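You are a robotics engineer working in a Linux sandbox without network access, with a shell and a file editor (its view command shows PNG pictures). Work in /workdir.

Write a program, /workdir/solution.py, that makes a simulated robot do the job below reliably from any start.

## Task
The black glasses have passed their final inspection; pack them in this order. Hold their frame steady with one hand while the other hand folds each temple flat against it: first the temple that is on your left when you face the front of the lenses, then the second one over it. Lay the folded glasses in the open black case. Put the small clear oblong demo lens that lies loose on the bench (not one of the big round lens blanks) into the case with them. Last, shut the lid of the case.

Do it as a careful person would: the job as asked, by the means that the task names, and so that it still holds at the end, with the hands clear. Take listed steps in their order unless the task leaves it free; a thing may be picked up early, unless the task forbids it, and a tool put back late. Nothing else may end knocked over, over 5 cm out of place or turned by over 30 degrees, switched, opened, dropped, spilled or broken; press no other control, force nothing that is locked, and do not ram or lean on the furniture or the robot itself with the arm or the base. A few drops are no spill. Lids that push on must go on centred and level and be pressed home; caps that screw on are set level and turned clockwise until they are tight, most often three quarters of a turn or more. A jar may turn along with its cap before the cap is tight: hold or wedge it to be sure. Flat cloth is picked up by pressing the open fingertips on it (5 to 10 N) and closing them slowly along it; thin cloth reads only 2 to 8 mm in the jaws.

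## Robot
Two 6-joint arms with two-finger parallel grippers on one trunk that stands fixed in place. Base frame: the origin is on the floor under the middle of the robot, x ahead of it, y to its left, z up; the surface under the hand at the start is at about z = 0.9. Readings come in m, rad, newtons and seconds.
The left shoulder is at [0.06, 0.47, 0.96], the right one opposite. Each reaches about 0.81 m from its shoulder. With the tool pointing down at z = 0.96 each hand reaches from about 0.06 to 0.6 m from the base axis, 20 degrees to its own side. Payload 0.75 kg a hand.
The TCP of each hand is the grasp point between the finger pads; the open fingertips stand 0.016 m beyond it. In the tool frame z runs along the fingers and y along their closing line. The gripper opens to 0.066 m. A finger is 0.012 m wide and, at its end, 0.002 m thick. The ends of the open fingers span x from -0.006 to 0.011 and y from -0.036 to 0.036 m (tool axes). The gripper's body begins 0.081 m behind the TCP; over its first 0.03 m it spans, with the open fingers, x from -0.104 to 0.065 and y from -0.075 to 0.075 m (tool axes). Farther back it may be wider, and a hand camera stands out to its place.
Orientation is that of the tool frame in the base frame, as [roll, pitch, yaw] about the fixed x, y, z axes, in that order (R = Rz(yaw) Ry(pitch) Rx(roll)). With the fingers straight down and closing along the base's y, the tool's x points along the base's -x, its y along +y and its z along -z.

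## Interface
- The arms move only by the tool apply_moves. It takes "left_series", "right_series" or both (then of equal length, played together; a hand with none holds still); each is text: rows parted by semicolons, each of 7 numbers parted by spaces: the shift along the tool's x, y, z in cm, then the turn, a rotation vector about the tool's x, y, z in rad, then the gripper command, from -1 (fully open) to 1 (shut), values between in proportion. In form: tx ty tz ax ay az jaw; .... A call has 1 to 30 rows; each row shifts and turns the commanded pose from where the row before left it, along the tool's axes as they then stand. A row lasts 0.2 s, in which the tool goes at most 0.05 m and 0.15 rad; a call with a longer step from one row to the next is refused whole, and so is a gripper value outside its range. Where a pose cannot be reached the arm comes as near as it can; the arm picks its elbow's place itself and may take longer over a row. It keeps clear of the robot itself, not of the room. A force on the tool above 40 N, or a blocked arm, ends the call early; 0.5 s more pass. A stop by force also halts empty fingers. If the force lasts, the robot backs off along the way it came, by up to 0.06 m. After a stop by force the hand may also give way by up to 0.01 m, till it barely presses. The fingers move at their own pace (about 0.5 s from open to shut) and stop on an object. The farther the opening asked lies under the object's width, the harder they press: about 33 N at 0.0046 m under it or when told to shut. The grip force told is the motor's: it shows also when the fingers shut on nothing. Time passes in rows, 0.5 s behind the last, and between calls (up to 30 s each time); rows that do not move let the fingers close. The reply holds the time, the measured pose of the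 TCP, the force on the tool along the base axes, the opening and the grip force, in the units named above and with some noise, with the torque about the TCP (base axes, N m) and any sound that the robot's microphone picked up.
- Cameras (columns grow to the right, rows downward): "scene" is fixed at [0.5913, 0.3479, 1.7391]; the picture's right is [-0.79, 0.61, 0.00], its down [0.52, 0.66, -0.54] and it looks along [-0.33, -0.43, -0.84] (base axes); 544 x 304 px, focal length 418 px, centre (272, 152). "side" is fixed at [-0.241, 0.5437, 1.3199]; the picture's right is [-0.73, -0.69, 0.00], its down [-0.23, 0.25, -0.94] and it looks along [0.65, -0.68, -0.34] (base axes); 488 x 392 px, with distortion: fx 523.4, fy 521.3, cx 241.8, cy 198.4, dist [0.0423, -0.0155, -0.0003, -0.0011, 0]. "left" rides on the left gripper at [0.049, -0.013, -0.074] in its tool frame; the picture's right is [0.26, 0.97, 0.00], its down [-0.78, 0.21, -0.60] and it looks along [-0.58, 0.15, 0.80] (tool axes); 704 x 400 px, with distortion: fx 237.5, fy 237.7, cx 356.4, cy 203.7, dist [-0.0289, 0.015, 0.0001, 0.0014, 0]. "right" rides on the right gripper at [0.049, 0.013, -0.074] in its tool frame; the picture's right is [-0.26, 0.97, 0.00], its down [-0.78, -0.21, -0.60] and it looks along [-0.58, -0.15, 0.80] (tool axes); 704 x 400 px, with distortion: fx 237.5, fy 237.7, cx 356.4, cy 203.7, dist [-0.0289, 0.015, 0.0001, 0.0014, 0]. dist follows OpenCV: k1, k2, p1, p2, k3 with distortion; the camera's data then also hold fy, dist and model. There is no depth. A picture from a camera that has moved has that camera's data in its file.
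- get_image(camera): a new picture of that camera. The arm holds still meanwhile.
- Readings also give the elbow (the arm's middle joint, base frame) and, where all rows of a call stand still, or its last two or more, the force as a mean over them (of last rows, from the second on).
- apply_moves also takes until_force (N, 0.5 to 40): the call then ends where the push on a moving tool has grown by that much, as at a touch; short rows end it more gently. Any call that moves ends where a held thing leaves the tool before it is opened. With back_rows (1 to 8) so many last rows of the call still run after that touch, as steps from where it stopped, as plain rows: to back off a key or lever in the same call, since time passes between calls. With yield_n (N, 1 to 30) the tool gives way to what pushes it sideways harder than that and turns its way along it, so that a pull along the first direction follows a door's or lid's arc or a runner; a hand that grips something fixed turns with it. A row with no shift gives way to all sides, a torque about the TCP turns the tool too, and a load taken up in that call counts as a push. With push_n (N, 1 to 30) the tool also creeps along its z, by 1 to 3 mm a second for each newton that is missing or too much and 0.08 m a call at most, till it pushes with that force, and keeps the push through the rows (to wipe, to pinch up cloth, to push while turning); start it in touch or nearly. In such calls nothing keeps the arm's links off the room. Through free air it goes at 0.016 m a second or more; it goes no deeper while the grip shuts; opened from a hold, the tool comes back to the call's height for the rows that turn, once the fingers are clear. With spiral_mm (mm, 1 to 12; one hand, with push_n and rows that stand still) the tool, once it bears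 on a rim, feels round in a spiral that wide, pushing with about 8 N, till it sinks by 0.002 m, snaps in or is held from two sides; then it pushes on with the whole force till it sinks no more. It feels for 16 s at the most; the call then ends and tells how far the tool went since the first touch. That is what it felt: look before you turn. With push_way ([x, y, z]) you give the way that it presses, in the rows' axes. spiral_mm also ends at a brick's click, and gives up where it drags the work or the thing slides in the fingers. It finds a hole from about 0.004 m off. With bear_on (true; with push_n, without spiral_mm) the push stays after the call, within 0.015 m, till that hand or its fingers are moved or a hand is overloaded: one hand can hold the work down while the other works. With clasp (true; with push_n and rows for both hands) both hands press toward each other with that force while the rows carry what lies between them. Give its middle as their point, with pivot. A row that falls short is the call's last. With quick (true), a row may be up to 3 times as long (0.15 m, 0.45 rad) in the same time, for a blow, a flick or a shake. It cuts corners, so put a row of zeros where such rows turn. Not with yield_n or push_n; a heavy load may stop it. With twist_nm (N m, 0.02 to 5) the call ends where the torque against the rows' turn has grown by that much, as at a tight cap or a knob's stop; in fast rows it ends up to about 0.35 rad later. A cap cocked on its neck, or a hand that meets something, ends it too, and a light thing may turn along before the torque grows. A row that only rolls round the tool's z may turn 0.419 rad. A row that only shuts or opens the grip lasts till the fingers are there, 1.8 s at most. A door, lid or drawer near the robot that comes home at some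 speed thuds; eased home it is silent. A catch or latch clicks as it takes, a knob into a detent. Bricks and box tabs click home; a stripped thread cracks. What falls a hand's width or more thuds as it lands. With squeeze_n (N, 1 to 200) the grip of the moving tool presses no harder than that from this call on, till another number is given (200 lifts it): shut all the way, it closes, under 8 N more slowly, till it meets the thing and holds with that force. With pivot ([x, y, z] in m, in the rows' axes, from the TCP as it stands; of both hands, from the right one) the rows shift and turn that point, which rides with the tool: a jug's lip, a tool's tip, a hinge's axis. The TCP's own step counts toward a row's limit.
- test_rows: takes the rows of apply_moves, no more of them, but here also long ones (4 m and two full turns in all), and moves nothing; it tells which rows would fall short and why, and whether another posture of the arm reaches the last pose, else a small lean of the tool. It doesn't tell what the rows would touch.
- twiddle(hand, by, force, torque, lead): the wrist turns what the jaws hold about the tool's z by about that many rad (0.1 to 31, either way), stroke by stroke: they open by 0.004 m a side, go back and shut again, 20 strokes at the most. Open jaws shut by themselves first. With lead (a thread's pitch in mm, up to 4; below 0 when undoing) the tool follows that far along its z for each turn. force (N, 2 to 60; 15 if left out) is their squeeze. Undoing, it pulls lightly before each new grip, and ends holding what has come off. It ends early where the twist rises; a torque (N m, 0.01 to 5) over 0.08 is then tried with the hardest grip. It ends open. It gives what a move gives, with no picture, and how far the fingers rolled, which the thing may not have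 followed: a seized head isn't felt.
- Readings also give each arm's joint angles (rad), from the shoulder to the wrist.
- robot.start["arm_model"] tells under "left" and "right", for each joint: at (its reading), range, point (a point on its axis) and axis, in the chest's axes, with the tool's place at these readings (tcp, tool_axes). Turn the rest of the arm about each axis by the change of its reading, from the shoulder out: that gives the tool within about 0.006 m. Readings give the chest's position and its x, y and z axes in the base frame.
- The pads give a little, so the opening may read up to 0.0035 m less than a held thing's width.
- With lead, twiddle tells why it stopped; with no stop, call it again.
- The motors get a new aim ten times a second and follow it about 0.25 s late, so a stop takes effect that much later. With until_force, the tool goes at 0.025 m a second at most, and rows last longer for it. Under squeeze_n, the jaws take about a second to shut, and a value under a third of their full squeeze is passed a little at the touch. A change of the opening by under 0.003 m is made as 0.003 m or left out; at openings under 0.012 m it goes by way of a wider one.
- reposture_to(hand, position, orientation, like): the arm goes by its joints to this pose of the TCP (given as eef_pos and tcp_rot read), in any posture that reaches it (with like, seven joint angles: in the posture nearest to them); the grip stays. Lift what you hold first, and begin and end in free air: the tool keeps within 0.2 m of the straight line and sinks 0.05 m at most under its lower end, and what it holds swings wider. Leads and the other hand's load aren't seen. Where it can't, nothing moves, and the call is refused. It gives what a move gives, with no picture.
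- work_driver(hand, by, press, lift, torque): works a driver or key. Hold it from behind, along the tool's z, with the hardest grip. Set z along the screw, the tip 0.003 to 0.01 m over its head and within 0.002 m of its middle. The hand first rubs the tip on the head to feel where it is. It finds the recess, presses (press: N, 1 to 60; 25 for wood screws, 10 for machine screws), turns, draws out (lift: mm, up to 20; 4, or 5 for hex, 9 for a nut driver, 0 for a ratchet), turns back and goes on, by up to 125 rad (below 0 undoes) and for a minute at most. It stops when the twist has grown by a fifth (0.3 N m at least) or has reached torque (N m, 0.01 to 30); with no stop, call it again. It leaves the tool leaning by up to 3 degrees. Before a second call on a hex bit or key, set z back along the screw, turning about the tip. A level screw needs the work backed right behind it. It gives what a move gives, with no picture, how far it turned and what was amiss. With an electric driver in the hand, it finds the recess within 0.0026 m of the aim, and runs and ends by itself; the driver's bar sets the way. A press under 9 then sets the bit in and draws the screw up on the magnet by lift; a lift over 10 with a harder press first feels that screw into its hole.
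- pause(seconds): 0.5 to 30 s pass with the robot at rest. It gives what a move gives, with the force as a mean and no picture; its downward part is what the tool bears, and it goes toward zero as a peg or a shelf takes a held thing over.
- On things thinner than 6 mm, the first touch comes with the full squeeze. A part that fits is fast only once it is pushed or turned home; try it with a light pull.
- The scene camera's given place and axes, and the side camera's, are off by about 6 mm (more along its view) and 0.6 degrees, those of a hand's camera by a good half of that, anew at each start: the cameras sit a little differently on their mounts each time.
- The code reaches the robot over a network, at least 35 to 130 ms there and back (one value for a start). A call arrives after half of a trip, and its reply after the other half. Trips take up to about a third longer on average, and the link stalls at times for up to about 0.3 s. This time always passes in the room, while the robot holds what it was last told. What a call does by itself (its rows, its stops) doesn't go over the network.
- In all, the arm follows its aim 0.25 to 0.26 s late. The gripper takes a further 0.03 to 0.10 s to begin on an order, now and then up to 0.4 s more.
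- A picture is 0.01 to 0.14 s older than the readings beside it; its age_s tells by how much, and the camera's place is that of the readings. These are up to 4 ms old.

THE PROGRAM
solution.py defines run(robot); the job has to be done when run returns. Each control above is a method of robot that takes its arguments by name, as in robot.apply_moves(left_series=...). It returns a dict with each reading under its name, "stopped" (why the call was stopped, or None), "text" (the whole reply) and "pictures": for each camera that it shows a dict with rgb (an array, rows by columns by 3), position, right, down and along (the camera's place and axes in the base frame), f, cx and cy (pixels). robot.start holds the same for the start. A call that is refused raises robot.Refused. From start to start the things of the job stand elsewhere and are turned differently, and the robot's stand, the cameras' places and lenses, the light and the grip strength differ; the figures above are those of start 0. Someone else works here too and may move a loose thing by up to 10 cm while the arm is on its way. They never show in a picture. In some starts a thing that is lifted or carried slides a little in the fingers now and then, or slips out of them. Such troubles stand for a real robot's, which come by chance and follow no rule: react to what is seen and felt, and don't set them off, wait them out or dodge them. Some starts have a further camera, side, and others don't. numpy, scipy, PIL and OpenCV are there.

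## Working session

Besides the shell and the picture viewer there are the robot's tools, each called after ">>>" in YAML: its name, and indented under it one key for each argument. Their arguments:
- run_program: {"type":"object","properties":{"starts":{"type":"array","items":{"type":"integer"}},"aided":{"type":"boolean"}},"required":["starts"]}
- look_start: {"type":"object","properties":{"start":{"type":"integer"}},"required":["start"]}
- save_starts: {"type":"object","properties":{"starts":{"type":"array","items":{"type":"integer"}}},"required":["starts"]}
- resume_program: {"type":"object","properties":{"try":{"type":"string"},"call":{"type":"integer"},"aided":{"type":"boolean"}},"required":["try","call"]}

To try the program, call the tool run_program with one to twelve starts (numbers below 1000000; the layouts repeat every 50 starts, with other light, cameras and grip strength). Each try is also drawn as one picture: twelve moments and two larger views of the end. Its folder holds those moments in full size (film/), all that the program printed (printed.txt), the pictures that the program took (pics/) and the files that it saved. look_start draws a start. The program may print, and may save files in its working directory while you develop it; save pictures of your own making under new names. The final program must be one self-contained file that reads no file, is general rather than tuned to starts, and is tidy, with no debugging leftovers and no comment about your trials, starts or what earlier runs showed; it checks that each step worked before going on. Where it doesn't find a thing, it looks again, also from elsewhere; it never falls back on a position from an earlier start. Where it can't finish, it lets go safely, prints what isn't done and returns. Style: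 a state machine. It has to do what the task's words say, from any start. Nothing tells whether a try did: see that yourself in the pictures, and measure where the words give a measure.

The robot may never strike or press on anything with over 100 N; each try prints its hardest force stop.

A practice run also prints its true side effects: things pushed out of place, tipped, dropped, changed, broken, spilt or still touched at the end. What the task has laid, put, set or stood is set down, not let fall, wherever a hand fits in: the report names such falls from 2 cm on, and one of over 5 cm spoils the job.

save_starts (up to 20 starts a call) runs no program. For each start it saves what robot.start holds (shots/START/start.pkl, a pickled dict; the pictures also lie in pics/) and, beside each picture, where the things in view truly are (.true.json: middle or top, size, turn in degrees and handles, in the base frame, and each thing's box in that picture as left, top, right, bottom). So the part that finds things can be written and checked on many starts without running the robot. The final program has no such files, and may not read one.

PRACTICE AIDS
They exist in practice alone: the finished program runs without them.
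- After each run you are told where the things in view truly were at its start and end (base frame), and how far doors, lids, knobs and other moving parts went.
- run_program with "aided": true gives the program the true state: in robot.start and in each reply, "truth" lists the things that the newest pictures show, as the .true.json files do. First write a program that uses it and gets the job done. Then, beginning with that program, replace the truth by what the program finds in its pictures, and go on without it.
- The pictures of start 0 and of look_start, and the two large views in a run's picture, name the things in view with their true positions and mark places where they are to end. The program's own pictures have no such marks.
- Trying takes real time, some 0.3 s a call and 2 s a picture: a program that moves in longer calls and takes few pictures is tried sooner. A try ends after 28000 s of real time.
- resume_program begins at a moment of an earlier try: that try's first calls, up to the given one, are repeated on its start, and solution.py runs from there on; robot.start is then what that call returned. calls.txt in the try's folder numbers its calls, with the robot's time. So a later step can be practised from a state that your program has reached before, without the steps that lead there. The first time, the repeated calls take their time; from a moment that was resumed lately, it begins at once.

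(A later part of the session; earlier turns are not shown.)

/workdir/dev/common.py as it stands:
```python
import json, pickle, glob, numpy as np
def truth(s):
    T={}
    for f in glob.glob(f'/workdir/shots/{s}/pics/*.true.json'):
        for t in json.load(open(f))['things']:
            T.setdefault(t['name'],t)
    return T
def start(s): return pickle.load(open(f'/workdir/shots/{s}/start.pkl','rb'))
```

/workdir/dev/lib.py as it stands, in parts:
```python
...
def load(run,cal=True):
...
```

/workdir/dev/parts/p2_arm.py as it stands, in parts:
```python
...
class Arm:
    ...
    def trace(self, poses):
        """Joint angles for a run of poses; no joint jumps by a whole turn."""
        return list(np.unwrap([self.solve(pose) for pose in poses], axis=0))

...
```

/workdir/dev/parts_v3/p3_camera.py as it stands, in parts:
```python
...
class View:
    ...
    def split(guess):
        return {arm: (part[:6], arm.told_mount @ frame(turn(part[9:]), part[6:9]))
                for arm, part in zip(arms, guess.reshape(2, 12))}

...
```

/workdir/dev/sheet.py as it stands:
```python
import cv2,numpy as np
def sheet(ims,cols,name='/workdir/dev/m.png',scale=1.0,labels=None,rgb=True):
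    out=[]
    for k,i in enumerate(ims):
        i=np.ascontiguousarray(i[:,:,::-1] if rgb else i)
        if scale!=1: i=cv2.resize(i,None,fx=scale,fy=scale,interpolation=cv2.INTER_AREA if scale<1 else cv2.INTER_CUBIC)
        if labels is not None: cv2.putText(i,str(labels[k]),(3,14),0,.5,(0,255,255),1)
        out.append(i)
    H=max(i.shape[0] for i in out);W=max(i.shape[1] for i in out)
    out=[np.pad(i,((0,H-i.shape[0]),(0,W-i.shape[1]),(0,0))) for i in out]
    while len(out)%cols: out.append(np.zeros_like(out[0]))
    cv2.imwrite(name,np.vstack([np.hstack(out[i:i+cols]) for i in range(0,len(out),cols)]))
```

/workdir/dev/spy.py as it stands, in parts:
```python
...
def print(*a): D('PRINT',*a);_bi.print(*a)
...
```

```bash
cd /workdir/dev/parts; cat p7_skills* p8_job*
```

```text
# ---------------------------------------------------------------- what the hands do

# Where the left hand looks from at first, mirrored for the right one:
# x, y, z, yaw, pitch, roll and the fingers' opening.
SURVEY = [(0.26, 0.09, 1.10, 40, -20, -20, WIDEST), (0.27, 0.07, 1.08, 70, 0, -40, 0.0),
          (0.25, 0.30, 1.07, 40, -10, -40, WIDEST), (0.36, 0.25, 1.14, 50, -20, -40, WIDEST),
          (0.25, 0.30, 1.07, 0, -20, -10, 0.0), (0.32, 0.20, 1.05, -30, 10, 10, WIDEST),
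          (0.37, 0.12, 1.10, -50, -10, -10, WIDEST), (0.28, 0.25, 1.09, -110, -10, 30, 0.0)]


class Hands:
    """The robot's skills. Each checks its own outcome, and raises Setback where that is not right."""

    def __init__(self, body):
        self.body = body
        self.plan = None
        self.tracked = False  # whether the latest look bore a thing's place out
        self.shut = False     # whether the lid has been pushed home and seen to be down
        self.exits = {}       # by arm: the pose that leads away from what it is at

    # ---- getting about

    def nearest(self, place):
        return self.body.left if place[1] > -0.02 else self.body.right

    def travel(self, arm, joints, opening=WIDEST):
        self.draw_back(arm)
        load = self.plan.held.get(arm)
        if load is None:
            arm.opening = opening
        path = self.plan.space(arm, max(arm.width, arm.opening), load=load).route(joints)
        self.body.follow({arm: path}, rest=2)

    def draw_back(self, arm):
        if arm in self.exits:
            self.body.glide(arm, [self.exits.pop(arm)], step=0.012)

    def park(self, arm):
        if np.abs(arm.joints - self.plan.home(arm)).max() > 0.05:
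            self.travel(arm, self.plan.home(arm))

    # ---- seeing

    def survey(self):
        """Look the bench over with both hands, calibrate, and find the things."""
        views = []
        for x, y, z, yaw, pitch, roll, opening in SURVEY:
            pose = frame(rx(rad(roll)) @ ry(rad(pitch)) @ rz(rad(yaw)) @ DOWN, [x, y, z])
            paths = {}
            for arm, goal in zip(self.body.arms, (pose, MIRROR @ pose @ MIRROR)):
                arm.opening = opening
                paths[arm] = arm.swing(arm.joints, arm.solve(goal), 0.04, 0.13)
            self.body.follow(paths, rest=2)
            views += [self.body.look(arm) for arm in self.body.arms]
        if calibrate(self.body.arms, views) < 100:
            raise Setback("the pictures of the bench do not agree")
        self.plan = Planner(self.body, Room(views))
        for kind in (Case, Glasses, Lens):
            thing = search(kind(np.eye(4), kind.AS_FOUND).shapes(), views, (0.42, 0.0), (0.26, 0.5), 20)
            if thing.seen:
                self.plan.note(thing)
            else:
                self.plan.missing[kind] = thing
        self.plan.room.leave_out(self.plan.things.values())

    def look_round(self, arm, points, count):
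        other = self.body.other(arm)
        if other not in self.plan.held:
            self.park(other)
        views = []
        for joints in self.plan.viewpoints(arm, points, count):
            self.travel(arm, joints)
            views.append(self.body.look(arm))
        return views

    def lose(self, thing, why):
        self.plan.things.pop(type(thing), None)
        self.plan.packed.pop(type(thing), None)
        self.plan.missing[type(thing)] = thing
        raise Setback(f"lost track of the {thing.NAME}: {why}")

    def track(self, kind, views):
        """Fit a thing anew; the newest view has to show it where it was."""
        before = self.plan.things[kind]
        thing = before.fit(views, kind.RESTING)
        newest = thing.placed(thing.pose).judge(views[-1:])
        if not newest.seen:
            moved = search(before.shapes(), views[-1:], before.pose[:2, 3], 0.12)
            if moved.seen and moved.merit > newest.merit + 10 and moved.off(thing) > 0.01:
                self.lose(moved, "seen elsewhere")
            covered = kind is Case and self.plan.room.bare_share(views[-1], before.points()) < 0.05
            if newest.probes > 40 and newest.support < 0.6 * kind.CONVINCING and not covered:
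                self.lose(before, "not seen in place")
        self.tracked = thing.seen
        if thing.seen:
            self.plan.note(thing)
        return self.plan.things[kind]

    def inspect(self, arm, kind, count):
        views = self.look_round(arm, self.plan.things[kind].points(), count)
        if not views:
            raise Blocked(f"there is no clear view of the {kind.NAME}")
        self.track(kind, views)
        return views

    def find(self, kind):
        """Look for a thing where it was last, and then all over the bench."""
        plan, last = self.plan, self.plan.missing[kind]
        case = plan.things.get(Case)
        grid = floor_plan(plan.room.edge + np.array([0.08, 0.22]), np.arange(-0.4, 0.41, 0.16), BENCH)
        places = sorted(grid.reshape(-1, 3), key=lambda place: norm(place - last.middle()))
        for place in [np.append(last.middle()[:2], BENCH)] + places:
            views = self.look_round(self.nearest(place),
                                    place + floor_plan([-0.08, 0.08], [-0.08, 0.08], 0).reshape(-1, 3), 3)
            if not views:
                continue
            thing = search(last.shapes(any_way=True), views, place[:2], 0.15)
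            if case and norm(case.middle() - place) < 0.15:
                fallen = search(last.perches(), views, case.middle()[:2], 0.08, 3, kind.PACKED)
                thing = best([thing, fallen]) if fallen.support > 1.15 * kind.CONVINCING else thing
            if thing.seen:
                del plan.missing[kind]
                (plan.note_packed if case and thing.ready and case.holds(thing) else plan.note)(thing)
                return
        raise Setback(f"the {kind.NAME} cannot be found")

    def refit_load(self, arm, view):
        """Measure how the held thing sits in the fingers."""
        load = self.plan.held[arm]
        if arm.width < 0.8 * self.plan.grips[arm].widths[0]:
            self.slipped(arm)
        firm, slid = (load.fit([view.from_frame(view.tool)], spread, 20) for spread in (load.HELD, load.SLID))
        if slid.seen and slid.merit > 1.15 * firm.merit + 2:
            self.plan.held[arm] = slid

    def slipped(self, arm):
        thing = self.plan.in_hand(arm)
        del self.plan.held[arm]
        self.lose(thing, "slipped out of the fingers")

    # ---- taking up and setting down

    def close_in(self, arm, aim, measure, opening=WIDEST, drop=None):
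        """Go to the last stop before the pose that aim() gives, measuring on the way."""
        self.travel(arm, arm.solve(self.plan.way_in(arm, aim(), drop)[0]), opening)
        views = [self.body.look(arm)]
        measure(views)
        for _ in range(3):
            stop = self.plan.way_in(arm, aim(), drop)[1]
            self.body.glide(arm, [stop], within=0.002)
            views.append(self.body.look(arm))
            measure(views)
            if apart(stop, self.plan.way_in(arm, aim(), drop)[1])[0] < 0.006:
                break
        self.exits[arm] = self.plan.way_in(arm, aim(), drop)[1]
        return aim()

    def grasp(self, arm, grip):
        self.body.jaws(arm, 0.0, grip.squeeze)
        width = arm.width
        if not grip.widths[0] < width < grip.widths[1]:
            self.body.glide(arm, [shifted(arm.pose, 2 * grip.press * UP)])
            self.body.jaws(arm, grip.opening)
            raise Setback(f"the grip has missed: the fingers stopped {width * 1000:.0f} mm apart")

    def pick(self, arm, kind, grip):
        plan = self.plan
        self.park(self.body.other(arm))
        plan.handicap(arm, grip.pose, 1)
        pose = self.close_in(arm, lambda: plan.things[kind].pose @ grip.pose,
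                             lambda views: self.track(kind, views), grip.opening)
        if not self.tracked:
            self.lose(plan.things[kind], "not made out from close by")
        if grip.press:
            self.body.glide(arm, [backed(pose, 0.008)], step=0.008, within=0.002)
            for press in grip.press * np.array([1, 1.7, 2.4]):
                self.body.glide(arm, [shifted(pose, -press * UP)], step=0.005, free=False)
                if arm.upthrust > 6:
                    break
        else:
            self.body.glide(arm, [pose], step=0.008, within=0.002)
        self.grasp(arm, grip)
        plan.held[arm] = plan.things.pop(kind).placed(inverse(grip.pose))
        plan.grips[arm] = grip
        self.draw_back(arm)
        self.refit_load(arm, self.body.look(arm))
        plan.handicap(arm, grip.pose, -1)

    def put(self, arm, place, measure, press, opening, drop=None):
        """Set the held thing down with the pose that place() gives."""
        plan = self.plan

        def measure_both(views):
            self.refit_load(arm, views[-1])
            measure(views)

        pose = self.close_in(arm, lambda: place() @ inverse(plan.held[arm].pose), measure_both, drop=drop)
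        self.body.glide(arm, [shifted(pose, 0.008 * UP)], step=0.008, within=0.002)
        self.body.glide(arm, [shifted(pose, -press * UP)], step=0.004, free=False)
        thing = plan.in_hand(arm)
        self.body.jaws(arm, opening)
        del plan.held[arm]
        plan.note(thing)
        self.draw_back(arm)

    def set_down(self, arm, spot):
        self.plan.handicap(arm, spot.pose, 1)
        self.put(arm, lambda: spot.pose, lambda views: None, 0.002, self.plan.grips[arm].opening)
        self.track(type(spot), [self.body.look(arm)])

    def stow(self, arm, berth, drop):
        """Lay what an arm holds in the case."""
        plan = self.plan
        kind = type(plan.held[arm])
        plan.handicap(arm, berth, 1)
        self.put(arm, lambda: plan.things[Case].pose @ berth, lambda views: self.track(Case, views),
                 0.0015, 0.018 if kind is Glasses else WIDEST, drop)
        plan.note_packed(plan.things[kind])

    def check_packed(self, arm):
        """See that the things in the case lie in it."""
        plan = self.plan
        views = self.inspect(arm, Case, 3)
        for kind in list(plan.packed):
            thing = plan.things[kind].settle(views, kind.PACKED, 8 if kind is Glasses else 40)
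            if not (thing.seen and plan.things[Case].holds(thing)):
                self.lose(thing, "not seen in the case")
            plan.note_packed(thing)

    # ---- folding

    def temple_angle(self, holder, temple):
        """Measure a temple's angle with the camera of the hand that holds the glasses."""
        view = self.body.look(holder)
        load, view = self.plan.held[holder], view.from_frame(view.tool)
        angle = load.swung(temple, 0).fit([view], load.HELD, 20).temple_shown(view, temple)
        self.plan.held[holder] = load.swung(temple, angle)
        return angle

    def fold(self, holder, temple):
        """Sweep a temple round with the free hand's shut fingers until it is seen to lie flat."""
        body, plan = self.body, self.plan
        arm = body.other(holder)
        self.refit_load(holder, body.look(holder))
        start = self.temple_angle(holder, temple) - rad(15)
        slant = plan.slant(holder, holder.joints, plan.held[holder], temple, -0.006)[0]
        if slant is None:
            raise Setback("the free hand cannot reach the temple")
        offset = np.eye(4)  # from the holding arm's reckoning to the other one's

        def push(angle):
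            return offset @ plan.in_hand(holder).pose @ temple_push(temple, angle, slant)

        self.travel(arm, arm.solve(backed(push(start), 0.05)), 0.0)
        seen = plan.in_hand(holder).fit([body.look(arm)], [0.005] * 3 + [0.02] * 3 + [0.02] * 2, 20)
        if seen.seen:
            offset = seen.pose @ inverse(plan.in_hand(holder).pose)
        self.exits[arm] = backed(push(start), 0.05)
        body.glide(arm, [push(start)], within=0.002)
        aim, reached = FOLDED[temple] - rad(10), 0.0
        for _ in range(5):
            self.exits[arm] = shifted(push(aim), 0.04 * plan.in_hand(holder).pose[:3, 1])
            body.glide(arm, [push(angle) for angle in np.linspace(start, aim, int((aim - start) / 0.1) + 2)[1:]],
                       free=False)
            before, reached = reached, self.temple_angle(holder, temple) or aim  # the fingers may hide it
            short = FOLDED[temple] - reached
            if not rad(0.7) < short < rad(30) or reached - before < 0.4 * (aim - start):
                break
            start, aim = aim, aim + max(short, rad(3))
        self.draw_back(arm)
        self.temple_angle(holder, temple)
        if not plan.held[holder].folded(temple):
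            raise Setback("the temple does not lie flat")

    # ---- the lid

    def measure_lid(self, pushed=False):
        """Measure the lid's angle, and the case's place with it."""
        case = self.plan.things[Case]
        views = self.look_round(self.body.left, case.points(), 3)
        if not views:
            raise Blocked("there is no clear view of the case")
        seen = best(case.bent([angle]).settle(views, Case.PUSHED, 4) for angle in np.linspace(0, Case.OPEN, 12))
        seen = seen.weighed(views)
        if not seen.seen:
            self.lose(case, "not seen in place")
        self.shut = pushed and seen.angles[0] < rad(12 if self.body.clicked else 3)
        self.plan.note(seen.bent([0.0]) if self.shut else seen)

    def turn_lid(self, grip, goal):
        """Take the lid by its edge and bring it to an angle, with the case on its bottom."""
        arm, plan = self.body.left, self.plan
        self.park(self.body.right)
        plan.handicap(arm, grip.pose, 1)

        def way():
            case = plan.things[Case]
            return [lid @ grip.pose for lid in case.lid_frames(case.standing(*goal), 10)]

        self.close_in(arm, lambda: way()[0], lambda views: self.track(Case, views), grip.opening)
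        self.body.glide(arm, way()[:1], step=0.008, within=0.002)
        self.grasp(arm, grip)
        try:
            self.body.glide(arm, way()[1:], step=0.008, free=False)
            plan.note(plan.things[Case].standing(*goal))
        finally:
            self.exits[arm] = arm.in_reach(backed(arm.pose, 0.045))
            self.body.jaws(arm, grip.opening)
        self.draw_back(arm)

    def push(self, sweep):
        """Take the shut fingers through a sweep on the case."""
        arm = self.body.left
        self.park(self.body.right)
        axes = self.plan.push_axes(sweep)
        self.body.clicked = False
        self.close_in(arm, lambda: sweep(axes)[2], lambda views: self.track(Case, views), 0.0, 0.04)
        self.body.glide(arm, sweep(axes)[2:3], step=0.01, within=0.002)
        try:
            self.body.glide(arm, sweep(axes)[3:], step=0.008, free=False)
        finally:
            self.exits[arm] = arm.in_reach(shifted(arm.pose, 0.04 * UP))
        self.draw_back(arm)


# ---------------------------------------------------------------- the job

class State(enum.Enum):
    SURVEY = enum.auto()
    TAKE_GLASSES = enum.auto()
    FOLD_FIRST = enum.auto()
    FOLD_SECOND = enum.auto()
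    STOW_GLASSES = enum.auto()
    TAKE_LENS = enum.auto()
    STOW_LENS = enum.auto()
    RAISE_LID = enum.auto()
    SHUT_LID = enum.auto()
    RIGHT_CASE = enum.auto()
    SET_DOWN = enum.auto()
    RECOVER = enum.auto()
    LOOK_AGAIN = enum.auto()
    FINISH = enum.auto()
    DONE = enum.auto()


class Job:
    """The state machine. Each state is a method that does its step and returns the next state."""

    VISITS = {State.SURVEY: 2, State.SHUT_LID: 5, State.LOOK_AGAIN: 5, State.RECOVER: 30}  # allowed; 12 for any other state

    def __init__(self, robot):
        self.robot = robot
        self.body = Body(robot)
        self.hands = Hands(self.body)
        self.errand = None   # what the latest thing was taken for
        self.station = None  # where the glasses are being held for folding

    @property
    def plan(self):
        return self.hands.plan

    def run(self):
        state, visits = State.SURVEY, collections.Counter()
        while state is not State.DONE:
            visits[state] += 1
            if visits[state] > self.VISITS.get(state, 12):
                state = State.FINISH
            try:
                state = getattr(self, state.name.lower())()
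            except (Setback, self.robot.Refused) as trouble:
                print(f"{state.name}: {trouble}")
                state = State.LOOK_AGAIN if isinstance(trouble, Blocked) else State.RECOVER

    def next_step(self):
        """The state that follows from how things stand."""
        plan = self.plan
        case = plan.things[Case]
        due = next((kind for kind in (Glasses, Lens) if kind not in plan.packed), None)
        for load in plan.held.values():
            spot = self.errand.spot
            if case.tipped or type(load) is not due or spot and (load.ready or not spot.ready):
                return State.SET_DOWN
            if not load.ready:
                return State.FOLD_SECOND if load.folded(LEFT_TEMPLE) else State.FOLD_FIRST
            return State.STOW_GLASSES if due is Glasses else State.STOW_LENS
        if case.tipped:
            return State.RIGHT_CASE
        if due:
            return State.TAKE_GLASSES if due is Glasses else State.TAKE_LENS
        if self.hands.shut:
            return State.FINISH
        return State.RAISE_LID if case.angles[0] > rad(92) else State.SHUT_LID

    def survey(self):
        self.hands.survey()
        return State.RECOVER if self.plan.missing else self.next_step()

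    def take(self, kind):
        self.errand, self.station = self.plan.errand(self.plan.things[kind]), None
        self.hands.pick(self.errand.arm, kind, self.errand.grip)
        return self.next_step()

    def take_glasses(self):
        return self.take(Glasses)

    def take_lens(self):
        return self.take(Lens)

    def set_down(self):
        arm = self.errand.arm
        self.hands.park(self.body.other(arm))
        self.hands.set_down(arm, self.plan.free_spot(arm, self.errand.spot))
        return self.next_step()

    def fold(self, temple):
        """Fold a temple where the last one went well, or else at a new station."""
        holder, plan = self.errand.arm, self.plan
        station, self.station = self.station, None
        if station is None:
            station = plan.station(holder, plan.held[holder])[0]
            if station is None:
                return State.SET_DOWN
            self.hands.park(self.body.other(holder))
            self.hands.travel(holder, holder.solve(station @ inverse(plan.held[holder].pose)))
        plan.handicap(holder, station, 1)
        self.hands.fold(holder, temple)
        plan.handicap(holder, station, -1)
        self.station = station
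        return self.next_step()

    def fold_first(self):
        return self.fold(LEFT_TEMPLE)

    def fold_second(self):
        return self.fold(RIGHT_TEMPLE)

    def stow(self):
        """Lay the load in the case, or down again if the grip does not suit the case."""
        arm, plan = self.errand.arm, self.plan
        if plan.stowage(arm, plan.held[arm], -0.004)[0] is not None:
            self.hands.refit_load(arm, self.hands.inspect(arm, Case, 2)[-1])
        berth = plan.stowage(arm, plan.held[arm], -0.004)[0]
        if berth is None:
            return State.SET_DOWN
        self.hands.stow(arm, *berth)
        self.hands.check_packed(arm)
        return self.next_step()

    stow_glasses = stow_lens = stow

    def right_case(self):
        """Bring a case that has tipped onto its lid back onto its bottom."""
        self.hands.push(self.plan.rim_sweep)
        self.plan.note(self.plan.things[Case].standing(Case.OPEN))
        self.hands.measure_lid()
        return self.next_step()

    def raise_lid(self):
        """Turn the lid past upright in the fingers: a push on it as it lies back would only shove the case."""
        now = self.plan.things[Case].angles[0]
        goals = [(rad(76), 0.0), (rad(82), 0.0), (rad(88), 0.0), (rad(88), 0.025)]
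        goals += [(now - stroke, 0.0) for stroke in rad([35, 20]) if now - stroke > rad(88)]
        turning = self.plan.lid_turn(goals)
        if turning is None:
            if now < rad(102):
                return State.SHUT_LID
            raise Blocked("there is no clear grip on the lid")
        self.hands.turn_lid(*turning)
        self.hands.measure_lid()
        return self.next_step()

    def shut_lid(self):
        self.hands.push(self.plan.lid_sweep)
        self.hands.measure_lid(pushed=True)
        return self.next_step()

    def recover(self):
        """Get the hands clear, find what has gone from its place, and go on from there."""
        hands = self.hands
        if self.plan is None:
            return State.SURVEY
        for arm in self.body.arms[::-1]:
            hands.draw_back(arm)
        for arm in list(self.plan.held):
            hands.refit_load(arm, self.body.look(arm))
        for kind in (Case, Glasses, Lens):
            if kind in self.plan.missing:
                hands.find(kind)
        return self.next_step()

    def look_again(self):
        """Map the bench round the things from close by, and make do with a narrower margin."""
        room = self.plan.room
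        room.margin = max(room.margin - 0.004, 0.0)
        for thing in list(self.plan.things.values()):
            if type(thing) not in self.plan.packed:
                room.carve(self.hands.look_round(self.hands.nearest(thing.middle()), thing.points(), 3))
        room.leave_out(self.plan.things.values())
        return State.RECOVER

    def finish(self):
        """Let go of what is still held, take the hands away, and say what is left undone."""
        undone = self.undone()
        for arm in self.body.arms[::-1] if self.plan else ():
            try:
                if arm in self.plan.held:
                    self.hands.set_down(arm, self.plan.free_spot(arm))
                self.hands.park(arm)
            except (Setback, self.robot.Refused) as trouble:
                print(f"FINISH: {trouble}")
        print("Not done: " + ", ".join(undone) + "." if undone else "The glasses and the lens are packed.")
        return State.DONE

    def undone(self):
        packed = self.plan.packed if self.plan else ()
        steps = {"folding and packing the glasses": Glasses in packed, "packing the demo lens": Lens in packed,
                 "shutting the lid": self.hands.shut}
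        return [step for step, done in steps.items() if not done]


def run(robot):
    Job(robot).run()
```

```bash
cd /workdir/dev; cat spy.py lib.py x_lens.py ed.py tr.sh
```

```text
# ======== dev harness
import pickle as _pk, traceback as _tb, time as _time, builtins as _bi
np.set_printoptions(precision=4,suppress=True,linewidth=200)
NAMES=('glasses','left temple','right temple','demo lens','glasses case','black case lid')
class Spy:
    def __init__(s,robot):
        s._r=robot;s.start=robot.start;s.Refused=robot.Refused;s.n=0;s.truth={};s.log=[];s.t=0;s._see(robot.start)
    def _see(s,r):
        for t in r.get('truth',[]): s.truth[t['name']]=t
        s.t=r.get('time_s',s.t);s.last=r
    def __getattr__(s,name):
        f=getattr(s._r,name)
        def call(**k):
            r=f(**k);s.n+=1;s._see(r)
            if 'heard' in r.get('text','') : D(r['text'][r['text'].find('heard'):][:80].split('\n')[0])
            if r.get('stopped'): D('STOPPED',r['stopped'])
            s.log.append((s.n,name,k,{a:b for a,b in r.items() if a not in('pictures','truth')},{n:t for n,t in s.truth.items() if n in NAMES}))
            return r
        return call
SPY=None;VIEWS=[];TRACE=[];EXTRA={};FITS=[]
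def D(*a): TRACE.append('%4d %4.0f '%(SPY.n,SPY.t)+' '.join(map(str,a)))
def print(*a): D('PRINT',*a);_bi.print(*a)
def tell(t):
    return '%s %s rot %s ang %s sup %.2f/%d'%(type(t).__name__,(t.pose[:3,3]*1e3).round(1),np.degrees(Rotation.from_matrix(t.pose[:3,:3]).as_euler('xyz')).round(1),np.degrees(t.angles).round(1),t.support,t.probes)
def tru():
    T=SPY.truth;o=[]
    for n in NAMES:
        if n in T: o.append('%s %s'%(n[0],T[n]['now']) if 'temple' in n or 'lid' in n else '%s %s y%s t%s'%(n[-4:],(np.array(T[n]['centre'])*1e3).round().astype(int),T[n]['yaw'],T[n]['tilt']))
    return ' '.join(o)
_vi=View.__init__
def _vinit(s,picture,arm,other):
    _vi(s,picture,arm,other)
    if SPY: s.n=SPY.n;VIEWS.append(dict(n=SPY.n,side=arm.side,read=arm.read,width=arm.width,oread=other.read,owidth=other.width,pic={k:v for k,v in picture.items() if k!='rgb'},truth=SPY.log[-1][4] if SPY.log else {}))
View.__init__=_vinit
def _after(cls,name,fn):
    f=getattr(cls,name)
    def g(*a,**k):
        r=f(*a,**k);fn(r,*a,**k);return r
    setattr(cls,name,g)
def _keep(tag,t,views): FITS.append((SPY.n,tag,type(t).__name__,t.pose,t.angles,[v.n for v in views],t.support,t.probes))
def _track(r,s,kind,views): D('  track',tell(r),'newest %.2f/%d'%(lambda t:(t.support,t.probes))(r.placed(r.pose).judge(views[-1:])));_keep('track',r,views)
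_after(Hands,'track',_track)
def _load(r,s,arm,v):
    t=s.plan.held[arm];t=t.placed(t.pose).judge([v.from_frame(v.tool)]);_keep('load',t,[v]);T=SPY.truth.get(t.NAME)
    D('  load',tell(t),'w %.4f'%arm.width,'' if not T else 'err %s tilt %s/%.0f'%(((s.plan.in_hand(arm).pose[:3,3]-T['centre'])*1e3).round(),T['tilt'],np.degrees(np.arccos(s.plan.in_hand(arm).pose[2,2]))))
_after(Hands,'refit_load',_load)
_after(Hands,'temple_angle',lambda r,s,h,t:D('  temple',tell(s.plan.held[h]),'|',tru()))
_after(Hands,'measure_lid',lambda r,s,**k:D('  lid',tell(s.plan.things[Case])))
_after(Hands,'survey',lambda r,s:[D('  found',tell(t)) for t in list(s.plan.things.values())+list(s.plan.missing.values())]+[D('  edge',s.plan.room.edge)])
_after(Hands,'find',lambda r,s,k:D('  found',tell(s.plan.things[k])))
_after(Hands,'check_packed',lambda r,s,a:[D('  packed',tell(s.plan.packed[k])[:-11],'%.2f'%s.plan.things[k].support) for k in s.plan.packed])
_after(Hands,'grasp',lambda r,s,arm,g:D('  grasp',arm.side,'%.4f'%arm.width))
_lose=Hands.lose
def _l(s,t,why): D('  lose',tell(t),why);_lose(s,t,why)
Hands.lose=_l
def _snap(job):
    h=job.hands;r,job.robot,job.body.robot=job.robot,None,None
    try: _pk.dump(_Dump(job),open('state_%d.pkl'%SPY.n,'wb'))
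    finally: job.robot=job.body.robot=r
class _P(_pk.Pickler):
    def reducer_override(s,o):
        if isinstance(o,type) and globals().get(o.__name__) is o: return str,('@'+o.__name__,)
        return NotImplemented
def _Dump(job):
    h=job.hands;p=h.plan;side=lambda a:a.side;th=lambda t:(type(t).__name__,t.pose,t.angles)
    d=dict(arms=[dict(a.__dict__) for a in job.body.arms],truth=SPY.truth,n=SPY.n)
    if p: d.update(shade={a.side:v for a,v in p.room.shade.items()},room={k:v for k,v in p.room.__dict__.items() if k in('height','edge','carved','margin')},things=[th(t) for t in p.things.values()],held={a.side:th(t) for a,t in p.held.items()},packed=[k.__name__ for k in p.packed],
        grips={a.side:tuple(g) for a,g in p.grips.items()},exits={a.side:e for a,e in h.exits.items()},missing=[th(t) for t in p.missing.values()],errand=job.errand and (job.errand[0].side,job.errand[1] and tuple(job.errand[1]),job.errand[2] and th(job.errand[2])))
    return d
def _G(g): return Grip(*g[:4],g[4] if isinstance(g[4],tuple) else (g[4]-.0035,g[4]+.0035))
def restore(d,robot):
    job=Job.__new__(Job);job.station=None;job.robot=robot;b=job.body=Body.__new__(Body);b.robot=robot;b.clicked=False
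    b.left,b.right=b.arms=Arm.__new__(Arm),Arm.__new__(Arm)
    for a,x in zip(b.arms,d['arms']): a.__dict__.update(x)
    A=dict(left=b.left,right=b.right);th=lambda t:globals()[t[0]](t[1],t[2]);h=job.hands=Hands(b)
    room=Room.__new__(Room);room.plan=floor_plan(Room.XS,Room.YS,BENCH);room.margin=.012;room.carved=d['room']['height'];room.shade={A[a]:v for a,v in d.get('shade',{}).items()};room.__dict__.update(d['room']);room.leave_out([])
    p=h.plan=Planner(b,room);p.things={type(t):t for t in map(th,d['things'])};p.held={A[a]:th(t) for a,t in d['held'].items()};[p.note_packed(p.things[globals()[k]]) for k in d['packed'] if Case in p.things]
    p.grips={A[a]:_G(g) for a,g in d['grips'].items()};h.exits={A[a]:e for a,e in d['exits'].items()};p.missing={type(t):t for t in map(th,d['missing'])}
    e=d['errand'];job.errand=Errand(A[e[0]],e[1] and _G(e[1]),e[2] and th(e[2])) if e else Errand(b.left,None,None)
    return job
for _s in State:
    if _s is not State.DONE:
        def _w(name=_s.name,f=getattr(Job,_s.name.lower())):
            def g(job):
                if SPY: D(name,'cpu %.0f'%_time.process_time(),'|',tru());_snap(job)
                return f(job)
            return g
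        setattr(Job,_s.name.lower(),_w())
RESUME=None
def run(robot):
    global SPY
    SPY=Spy(robot);t=_time.time()
    try:
        if RESUME:
            d=_pk.load(open('/workdir/runs/%s/state_%d.pkl'%RESUME,'rb'));job=restore(d,SPY);SPY.n=d['n'];SPY.truth.update(d['truth']);Job.survey=lambda j:State.RECOVER
        else: job=Job(SPY)
        job.run()
    except Exception: D(_tb.format_exc());raise
    finally:
        st={k:v for k,v in robot.start.items() if k!='pictures'};st['pictures']={c:{k:v for k,v in p.items() if k!='rgb'} for c,p in robot.start.get('pictures',{}).items()}
        _pk.dump(dict(start=st,views=VIEWS,log=SPY.log,extra=EXTRA,fits=FITS),open('log.pkl','wb'))
        D('END real %.0f s, cpu %.0f s'%(_time.time()-t,_time.process_time()),'|',tru());open('trace.txt','w').write('\n'.join(TRACE)+'\n')

def _lt(r,s,goals):
    if r: g,(a,sh)=r;D('  lidgrip goal %.0f shift %.3f phi %.0f cant %.0f'%(np.degrees(a),sh,np.degrees(np.arctan2(g.pose[2,2],g.pose[1,2])),np.degrees(np.arcsin(g.pose[0,2]))))
_after(Planner,'lid_turn',_lt)
_after(Planner,'errand',lambda e,s,t:D('  errand',e.arm.side,'lean %.0f'%np.degrees(np.arccos(-e.grip.pose[2,2])),tell(e.spot) if e.spot else ''))
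import glob,pickle,os,sys
_src=''.join(open(f).read() for f in sorted(glob.glob('/workdir/dev/parts/p*.py')))
exec(compile(_src,'parts','exec'),globals())
from common import truth,start
from sheet import sheet
np.set_printoptions(precision=4,suppress=True,linewidth=200)
deg=np.degrees
def objT(t): return frame(rz(rad(t['yaw'])),t['centre'])
class Fake:
    def __init__(s,st): s.start=st
def load(run,cal=True):
    L=pickle.load(open(f'/workdir/runs/{run}/log.pkl','rb'));b=Body(Fake(L['start']));V=[]
    F={h:iter([f for f in sorted(glob.glob(f'/workdir/runs/{run}/pics/*_{h}.png'),key=lambda f:int(os.path.basename(f).split('_')[0])) if '/000_' not in f]) for h in('left','right')}
    for v in L['views']:
        a=b.left if v['side']=='left' else b.right;o=b.other(a)
        a.read,a.width,o.read,o.width=v['read'],v['width'],v['oread'],v['owidth']
        im=cv2.imread(next(F[v['side']]))[...,::-1]
        w=View(dict(v['pic'],rgb=im),a,o);w.n=v['n'];w.truth=v['truth'];V.append(w)
    if cal:
        f=glob.glob(f'/workdir/runs/{run}/state_24.pkl')
        if f and cal!='new':
            for a,x in zip(b.arms,pickle.load(open(f[0],'rb'))['arms']): a.zero,a.mount=x['zero'],x['mount']
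        else: calibrate(b.arms,V[:16])
        for v in V:v.place()
    return L,b,V
def old_views(s):
    V,x=pickle.load(open(f'/workdir/dev/V{s}.pkl','rb'));st=start(s);out=[]
    for v in V:
        h=v['h'] if isinstance(v['h'],str) else ('left','right')[v['h']]
        p=st['pictures'][h];w=View.__new__(View);w.rgb=np.ascontiguousarray(v['rgb']);w.focal=np.array([p['f'],p['fy']]);w.centre=np.array([p['cx'],p['cy']]);w.bend=np.array(p['dist'],float)
        w.pose=v['M'];w.hidden=v['mask']>0;w.layers={};w.arm=h;out.append(w)
    return out
def overlay(thing,v,scale=2,pad=25,color=True):
    P=thing.points();px=v.project(P);idx,n,half=thing.edges(v,px);ok=v.sees(P[idx]);im=cv2.resize(v.rgb,None,fx=scale,fy=scale,interpolation=cv2.INTER_CUBIC)
    if ok.sum()<3: return None
    hit=thing.feel(v,np.arange(-4,4.1,.5))[2][:,5:-5].max(1);q=(px[idx]+n*half[:,None])[ok]
    for p,h in zip(q,hit): cv2.circle(im,fixed((p+.5)*scale-.5).tolist(),10,(0,255,0) if h>.5 else (0,120,255),-1,shift=3)
    lo=np.maximum(q.min(0)-pad,0)*scale;hi=(q.max(0)+pad)*scale
    return im[int(lo[1]):int(hi[1]),int(lo[0]):int(hi[0])]
def gallery(ims,cols=4,size=(400,280),labels=None,name='/workdir/dev/m.png'):
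    out=[]
    for i in ims:
        if i is None or i.size==0: i=np.zeros((10,10,3),np.uint8)
        f=min(size[0]/i.shape[1],size[1]/i.shape[0]);i=cv2.resize(i,None,fx=f,fy=f,interpolation=cv2.INTER_AREA if f<1 else cv2.INTER_LINEAR)[:size[1],:size[0]]
        out.append(np.pad(i,((0,size[1]-i.shape[0]),(0,size[0]-i.shape[1]),(0,0))))
    sheet(out,cols,name=name,labels=labels)
def show(t,T=None):
    T=np.eye(4) if T is None else T
    return '%s rot %s ang %s sup %.2f n %d'%(((t.pose[:3,3]-T[:3,3])*1e3).round(1),deg(turn_of(t.pose[:3,:3]@T[:3,:3].T)).round(1),deg(t.angles).round(1),t.support,t.probes)
def runviews(run,cal):
    """views of a resumed run, calibrated by another run"""
    _,b,_=load(cal);Lg=pickle.load(open(f'/workdir/runs/{run}/log.pkl','rb'));V=[]
    F={h:iter([f for f in sorted(glob.glob(f'/workdir/runs/{run}/pics/*_{h}.png'),key=lambda f:int(os.path.basename(f).split('_')[0])) if '/000_' not in f][-sum(v['side']==h for v in Lg['views']):]) for h in('left','right')}
    for v in Lg['views']:
        a=b.left if v['side']=='left' else b.right;o=b.other(a)
        a.read,a.width,o.read,o.width=v['read'],v['width'],v['oread'],v['owidth']
        w=View(dict(v['pic'],rgb=cv2.imread(next(F[v['side']]))[...,::-1]),a,o);w.n=v['n'];w.truth=v['truth'];V.append(w)
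    return Lg,b,V
def full(thing,v,scale=1.0):
    """whole picture with the model drawn on it"""
    im=cv2.resize(v.rgb,None,fx=scale,fy=scale,interpolation=cv2.INTER_CUBIC).copy();P=thing.points();px=v.project(P);idx,n,half=thing.edges(v,px);ok=v.sees(P[idx])
    for p in px[v.depth(P)>.02]: cv2.circle(im,fixed((p+.5)*scale-.5).tolist(),6,(255,0,255),-1,shift=3)
    if ok.sum():
        hit=thing.feel(v,np.arange(-4,4.1,.5))[2][:,5:-5].max(1)
        for p,h in zip((px[idx]+n*half[:,None])[ok],hit): cv2.circle(im,fixed((p+.5)*scale-.5).tolist(),12,(0,255,0) if h>.5 else (0,120,255),-1,shift=3)
    return im
def fits(L,V,n,tag=None):
    f=[f for f in L['fits'] if f[0]==n and tag in(None,f[1])][-1];t=globals()[f[2]](f[3],f[4]);W=[v for v in V if v.n in f[5]]
    return t,[v.from_frame(v.tool) for v in W] if f[1]=='load' else W
_spy=open('/workdir/dev/spy.py').read();exec(_spy[_spy.index('def _G('):_spy.index('for _s in State:')],globals())
def state(run,n=24): return restore(pickle.load(open(f'/workdir/runs/{run}/state_{n}.pkl','rb')),None)
def roommap(P,scale=5):
    h=P.room.height;im=cv2.applyColorMap((np.clip(h/.32,0,1)*255).astype(np.uint8),cv2.COLORMAP_JET)[...,::-1].copy();im[h==0]=230
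    im=cv2.resize(im,None,fx=scale,fy=scale,interpolation=cv2.INTER_NEAREST)
    for t in P.things.values():
        for p in t.points(): cv2.circle(im,(int(((p[1]-Room.YS[0])/.01+.5)*scale),int(((p[0]-Room.XS[0])/.01+.5)*scale)),1,(0,0,0),-1)
    return im[::-1,::-1][10*scale:65*scale,15*scale:125*scale]

def _exp(job):
    h,p,b=job.hands,job.plan,job.body;arm=b.right
    h.park(b.left)
    g0=next(g for g in lens_grips(True) if p.grip_slack(arm,p.things[Lens],g,0)>.008)
    h.close_in(arm,lambda:p.things[Lens].pose@g0.pose,lambda v:h.track(Lens,v))
    off=p.things[Lens].pose[:3,3]-SPY.truth['demo lens']['centre'];home=p.things[Lens].pose[:3,3].copy()
    def now():
        T=SPY.truth['demo lens'];return frame(rz(rad(T['yaw'])),np.array(T['centre'])+off)
    def grip(quarter,lean,fw,squeeze,press,to=None):
        L=now();opts=[]
        for q in (quarter,quarter+2):
            for s in (1,-1):
                ax=L[:3,:3]@rz(q*np.pi/2)@ry(s*rad(lean))@DOWN;f=unit(ax[:,2]*[1,1,0])
                P=at_tips(ax,L[:3,3]+[0,0,.005*rad(lean)-.0022]+f*fw*(lean>0))
                if leeway(arm.solve(P))>.1: opts.append((f@unit(L[:3,3]-arm.shoulder)+.3*np.random.rand()-.2*abs(arm.solve(P)[5]-arm.joints[5]),P,f))
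        _,P,f=max(opts,key=lambda o:o[0]);op=WIDEST if quarter else .052
        h.exits.pop(arm,None);h.travel(arm,arm.solve(backed(P,.03)),op)
        b.glide(arm,[backed(P,.008)],step=.008,within=.002);b.glide(arm,[shifted(P,-press*UP)],step=.005,free=False)
        t=carry(arm.pose,TIPS)-L[:3,3];F=SPY.last['right_force'][2]
        for s in squeeze: b.jaws(arm,0,s)
        w=arm.width;m=now()[:3,3]-L[:3,3];t2=carry(arm.pose,TIPS)-L[:3,3];o=''
        if w>.02:
            b.glide(arm,[backed(P,.015)],step=.008);o='lifted %.0f tilt %s'%((now()[2,3]-L[2,3])*1e3,SPY.truth['demo lens']['tilt'])
            Q=shifted(P,(home-L[:3,3])*[1,1,0]);b.glide(arm,[shifted(Q,.012*UP),shifted(Q,-.002*UP)],step=.01,free=False)
        b.jaws(arm,op);b.glide(arm,[backed(arm.pose,.03)])
        D('X %s lean %d fw %.0f sq %s pr %.1f cam %s | tips %.1f>%.1f z %.1f F %.0f w %.1f moved %.0f %s'%('along' if quarter else 'cross',lean,fw*1e3,squeeze,press*1e3,'up' if P[2,0]>0 else 'dn',t@f*1e3,t2@f*1e3,t[2]*1e3,F,w*1e3,m@f*1e3,o))
        return w>.02 and abs(m@f)<.006
    for rep in range(2):
      for quarter in (1,0):
        for lean in (30,20):
            for fw,sq,pr in ((0,(14,),.0035),(.004,(14,),.0035),(.008,(14,),.0035),(.004,(5,14),.0035),(.004,(14,),.006)):
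                try:
                    if not grip(quarter,lean,fw,sq,pr) and norm(now()[:3,3]-home)>.03: grip(quarter,0,0,(14,),.0035)
                except Setback as e: D('X setback',e)
    return State.DONE
Job.recover=_exp
def sub(f,a,b,c=1):
    import glob
    if not f.endswith('.py'): f=glob.glob('/workdir/dev/parts/%s*'%f)[0]
    s=open(f).read();assert s.count(a)>=1,(f,a);open(f,'w').write(s.replace(a,b,c))
def cut(f,a,z,b):
    """replace from a up to (not including) z"""
    import glob
    f=glob.glob('/workdir/dev/parts/%s*'%f)[0];s=open(f).read();i=s.index(a);j=s.index(z,i+1) if z else len(s);open(f,'w').write(s[:i]+b+s[j:])
#!/bin/bash
# tr.sh run from to [width]
awk -v a=${2:-0} -v b=${3:-9999} '$1>=a && $1<=b' /workdir/runs/$1/trace.txt | sed -E 's/ +/ /g; s/\[ /[/g; s/ \]/]/g; s/\.0 / /g; s/\. / /g; s/ang \[\] //' | cut -c1-${4:-170}
```

```bash
cd /workdir; ls runs | tail -12; dev/tr.sh $(ls runs | grep '^026' | grep 37) 0 130 190
```

```text
025_start27
025_start28
025_start29
025_start30
026_start31
026_start32
026_start33
026_start34
026_start35
026_start37
026_start38
026_start39
 0 0 SURVEY cpu 0 | sses [275 -36 918] y-94 t0 l 0 r 0 lens [378 -211 902] y-154 t0 case [394 222 915] y-174 t0 b 138.0
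 24 22 found Case [401.8 222.8 914.8] rot [-0.3 0.2 -174.2] ang [137.1] sup 0.78/995
 24 22 found Glasses [282.9 -34.1 918.6] rot [-0.1 0.2 -93.5] ang [0.4 -0.3] sup 0.83/1237
 24 22 found Lens [384.8 -209.1 902.] rot [-0.2 0.2 -153.9] sup 0.71/448
 24 22 edge 0.26000000000000006
 24 22 TAKE_GLASSES cpu 16 | sses [275 -36 918] y-94 t0 l 0 r 0 lens [378 -211 902] y-154 t0 case [394 222 915] y-174 t0 b 138.0
 24 22 errand left lean 0 
 27 51 track Glasses [283 -35.7 917.5] rot [0.1 0.1 -94.] ang [0.1 -0.3] sup 0.69/86 newest 0.69/86
 29 53 track Glasses [282.9 -35.8 916.] rot [0.2 0.2 -94.1] ang [-0.3 -0.3] sup 0.74/139 newest 0.72/53
 32 57 grasp left 0.0070
 34 58 load Glasses [37.8 -4.2 18.3] rot [180 0 -5.] ang [-0.3 -0.3] sup 0.35/38 w 0.0070 err [7 1 -4.] tilt 0/0
 34 58 FOLD_FIRST cpu 19 | sses [275 -37 951] y-94 t0 l 0.1 r 0.1 lens [378 -211 902] y-154 t0 case [394 222 915] y-174 t0 b 138.0
 36 63 load Glasses [37.8 -4.2 18.3] rot [180 0 -5.] ang [-0.3 -0.3] sup -0.06/38 w 0.0068 err [10 14 13.] tilt 50/38
 37 63 temple Glasses [37.8 -4.2 18.3] rot [180 0 -5.] ang [0 -0.3] sup 0.00/0 | sses [341 4 940] y163 t50 l 0.1 r 0.5 lens [378 -211 902] y-154 t0 case [394 222 915] y-174 t0 b 138.0
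 42 75 temple Glasses [37.8 -4.2 18.3] rot [180 0 -5.] ang [0 -0.3] sup 0.00/0 | sses [355 13 936] y166 t53 l 13.9 r 0.3 lens [378 -211 902] y-154 t0 case [394 222 915] y-174 t0 b 138.0
 43 77 STOPPED stopped in row 4 (right hand): the force on the tool passed its limit at 40 N (the readings are from after the stop); the commanded pose is now the measured one
 43 77 PRINT FOLD_FIRST: a move was cut short: stopped in row 4 (right hand): the force on the tool passed its limit at 40 N (the readings are from after the stop); the commanded pose is now
 43 77 RECOVER cpu 21 | sses [367 23 934] y167 t58 l 11.4 r 2.8 lens [378 -211 902] y-154 t0 case [394 222 915] y-174 t0 b 138.0
 45 79 load Glasses [37.8 -4.2 18.3] rot [180 0 -5.] ang [0 -0.3] sup 0.02/29 w 0.0075 err [11 14 10.] tilt 49/37
 45 79 FOLD_FIRST cpu 21 | sses [365 22 935] y165 t49 l 13.5 r 0.7 lens [378 -211 902] y-154 t0 case [394 222 915] y-174 t0 b 138.0
 48 85 load Glasses [36.2 -7.5 19.8] rot [-178.4 -11.5 -6.4] ang [-0.2 -0.3] sup 0.55/35 w 0.0069 err [9 8 12.] tilt 46/39
 49 85 temple Glasses [36.2 -7.5 19.8] rot [-178.4 -11.5 -6.4] ang [0 -0.3] sup 0.00/0 | sses [333 27 937] y159 t46 l 0.4 r -0 lens [378 -211 902] y-154 t0 case [394 222 915] y-174 t0 b 138.
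 55 97 temple Glasses [36.2 -7.5 19.8] rot [-178.4 -11.5 -6.4] ang [68 -0.3] sup 0.00/0 | sses [332 27 938] y159 t45 l 66.5 r -0 lens [378 -211 902] y-154 t0 case [394 222 915] y-174 t0 b 13
 57 100 temple Glasses [36.2 -7.5 19.8] rot [-178.4 -11.5 -6.4] ang [89 -0.3] sup 0.00/0 | sses [332 28 938] y159 t45 l 85.3 r -0 lens [378 -211 902] y-154 t0 case [394 222 915] y-174 t0 b 1
 59 102 temple Glasses [36.2 -7.5 19.8] rot [-178.4 -11.5 -6.4] ang [87 -0.3] sup 0.00/0 | sses [332 28 938] y159 t45 l 84.4 r -0 lens [378 -211 902] y-154 t0 case [394 222 915] y-174 t0 b 1
 59 102 FOLD_SECOND cpu 24 | sses [332 28 938] y159 t45 l 84.4 r -0 lens [378 -211 902] y-154 t0 case [394 222 915] y-174 t0 b 138.0
 60 102 load Glasses [36.2 -7.5 19.8] rot [-178.4 -11.5 -6.4] ang [87 -0.3] sup 0.49/43 w 0.0070 err [10 7 11.] tilt 45/39
 61 102 temple Glasses [36.2 -7.5 19.8] rot [-178.4 -11.5 -6.4] ang [87 0.] sup 0.00/0 | sses [331 28 939] y159 t45 l 84.4 r -0 lens [378 -211 902] y-154 t0 case [394 222 915] y-174 t0 b 138
 68 126 temple Glasses [36.2 -7.5 19.8] rot [-178.4 -11.5 -6.4] ang [87 0.] sup 0.00/0 | sses [331 27 942] y159 t45 l 85.2 r 56.9 lens [378 -211 902] y-154 t0 case [394 222 915] y-174 t0 b 1
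 70 128 temple Glasses [36.2 -7.5 19.8] rot [-178.4 -11.5 -6.4] ang [87 66.5] sup 0.00/0 | sses [331 27 942] y159 t45 l 86.4 r 65.7 lens [378 -211 902] y-154 t0 case [394 222 915] y-174 t0 b
 72 131 temple Glasses [36.2 -7.5 19.8] rot [-178.4 -11.5 -6.4] ang [87 0.] sup 0.00/0 | sses [331 27 942] y159 t45 l 86.5 r 64.2 lens [378 -211 902] y-154 t0 case [394 222 915] y-174 t0 b 1
 72 131 PRINT FOLD_SECOND: the temple does not lie flat
 72 131 RECOVER cpu 27 | sses [331 27 942] y159 t45 l 86.5 r 64.2 lens [378 -211 902] y-154 t0 case [394 222 915] y-174 t0 b 138.0
 73 131 load Glasses [36.2 -7.5 19.8] rot [-178.4 -11.5 -6.4] ang [87 0.] sup 0.28/43 w 0.0069 err [9 8 12.] tilt 45/39
 73 131 FOLD_SECOND cpu 27 | sses [331 27 942] y159 t45 l 86.5 r 64.2 lens [378 -211 902] y-154 t0 case [394 222 915] y-174 t0 b 138.0
 77 144 load Glasses [36.2 -7.5 19.8] rot [-178.4 -11.5 -6.4] ang [87 0.] sup 0.26/43 w 0.0069 err [10 6 13.] tilt 39/37
 78 144 temple Glasses [36.2 -7.5 19.8] rot [-178.4 -11.5 -6.4] ang [87 67.] sup 0.00/0 | sses [319 23 954] y164 t39 l 86.9 r 64.4 lens [378 -211 902] y-154 t0 case [394 222 915] y-174 t0 b 
 84 158 temple Glasses [36.2 -7.5 19.8] rot [-178.4 -11.5 -6.4] ang [87 76.5] sup 0.00/0 | sses [319 21 954] y164 t39 l 87.6 r 74.3 lens [378 -211 902] y-154 t0 case [394 222 915] y-174 t0 b
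 86 160 temple Glasses [36.2 -7.5 19.8] rot [-178.4 -11.5 -6.4] ang [87 84.5] sup 0.00/0 | sses [319 21 954] y164 t39 l 88.6 r 82.9 lens [378 -211 902] y-154 t0 case [394 222 915] y-174 t0 b
 88 162 temple Glasses [36.2 -7.5 19.8] rot [-178.4 -11.5 -6.4] ang [87 85.] sup 0.00/0 | sses [319 21 954] y164 t39 l 88.7 r 83.2 lens [378 -211 902] y-154 t0 case [394 222 915] y-174 t0 b 
 88 162 STOW_GLASSES cpu 30 | sses [319 21 954] y164 t39 l 88.7 r 83.2 lens [378 -211 902] y-154 t0 case [394 222 915] y-174 t0 b 138.0
 94 179 track Case [402.8 222.8 914.9] rot [-0.3 -0.1 -174.3] ang [137.] sup 0.68/280 newest 0.64/162
 94 179 load Glasses [36.2 -7.5 19.8] rot [-178.4 -11.5 -6.4] ang [87 85.] sup 0.31/43 w 0.0069 err [1 -2 12.] tilt 25/28
 96 183 load Glasses [36.2 -7.5 19.8] rot [-178.4 -11.5 -6.4] ang [87 85.] sup 0.30/43 w 0.0069 err [8 7 13.] tilt 21/15
 96 183 track Case [402.3 223 915.] rot [-0.2 0.1 -173.9] ang [137.1] sup 0.58/61 newest 0.58/61
 99 186 load Glasses [36.2 -7.5 19.8] rot [-178.4 -11.5 -6.4] ang [87 85.] sup 0.06/43 w 0.0069 err [8 7 13.] tilt 21/15
 99 186 track Case [402.6 223.3 914.9] rot [-0.2 0.3 -173.9] ang [136.6] sup 0.60/98 newest 0.62/37
 110 203 track Case [405.7 221.8 913.5] rot [0.2 0.2 -176.4] ang [137.7] sup 0.72/474 newest 0.73/163
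 110 203 packed Glasses [-4 13.7 5.7] rot [-0.2 1.4 177.1] ang [87.6 85.7] 0.62
 110 203 TAKE_LENS cpu 31 | sses [402 207 921] y1 t0 l 89 r 85.2 lens [378 -211 902] y-154 t0 case [398 222 915] y-176 t0 b 138.0
 110 203 errand right lean 0 Lens [340 -0 902.5] rot [0 0 -160.] sup 0.00/0
 113 209 track Lens [384.8 -208.9 901.4] rot [-0.2 0.3 -154.3] sup 0.83/80 newest 0.83/80
 117 212 track Lens [384.9 -209 901.1] rot [-0.4 0.6 -154.3] sup 0.85/160 newest 0.83/80
 124 222 grasp right 0.0312
 126 223 load Lens [3 0 14.1] rot [180 0 -0.] sup 0.39/54 w 0.0311 err [8 2 -0.] tilt 0/1
 126 223 SET_DOWN cpu 31 | sses [402 207 921] y1 t0 l 89 r 85.2 lens [377 -212 933] y-154 t0 case [398 222 915] y-176 t0 b 138.0
 128 226 load Lens [3.9 0.3 14.5] rot [-179 0.2 -0.5] sup 0.84/60 w 0.0311 err [7 2 0.] tilt 5/5
 130 227 load Lens [3.9 0.3 14.5] rot [-179 0.2 -0.5] sup 0.81/60 w 0.0311 err [7 3 0.] tilt 1/0
```

```bash
cd /workdir/dev; cp -r parts parts_v4; cat > t_slide_data.py <<'E'
from lib import *
out=[]
for run in sorted(os.listdir('/workdir/runs')):
    if not run[:3] in ('021','022','023','024','025','026') or not os.path.exists(f'/workdir/runs/{run}/state_24.pkl'): continue
    try: L,b,V=load(run)
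    except Exception as e: print(run,e);continue
    tr=open(f'/workdir/runs/{run}/trace.txt').read().split('\n')
    for l in tr:
        w=l.split()
        if len(w)>2 and w[2] in('FOLD_FIRST','FOLD_SECOND'):
            n=int(w[0]);d=pickle.load(open(f'/workdir/runs/{run}/state_{n}.pkl','rb'))
            side=list(d['held'])[0];W=[v for v in V if v.n>n][:3]
            if len(W)<3 or [v.arm.side==side for v in W]!=[True,True,False]: continue
            for v in W: v.layers={}
            out.append(dict(run=run,n=n,what=w[2],held=d['held'][side],side=side,views=[{k:x for k,x in v.__dict__.items() if k not in('arm','other')} for v in W]))
print(len(out));pickle.dump(out,open('/tmp/slides.pkl','wb'))
E
time python3 t_slide_data.py
```

```text
89
real	0m52.285s
user	1m38.049s
sys	0m4.689s
```

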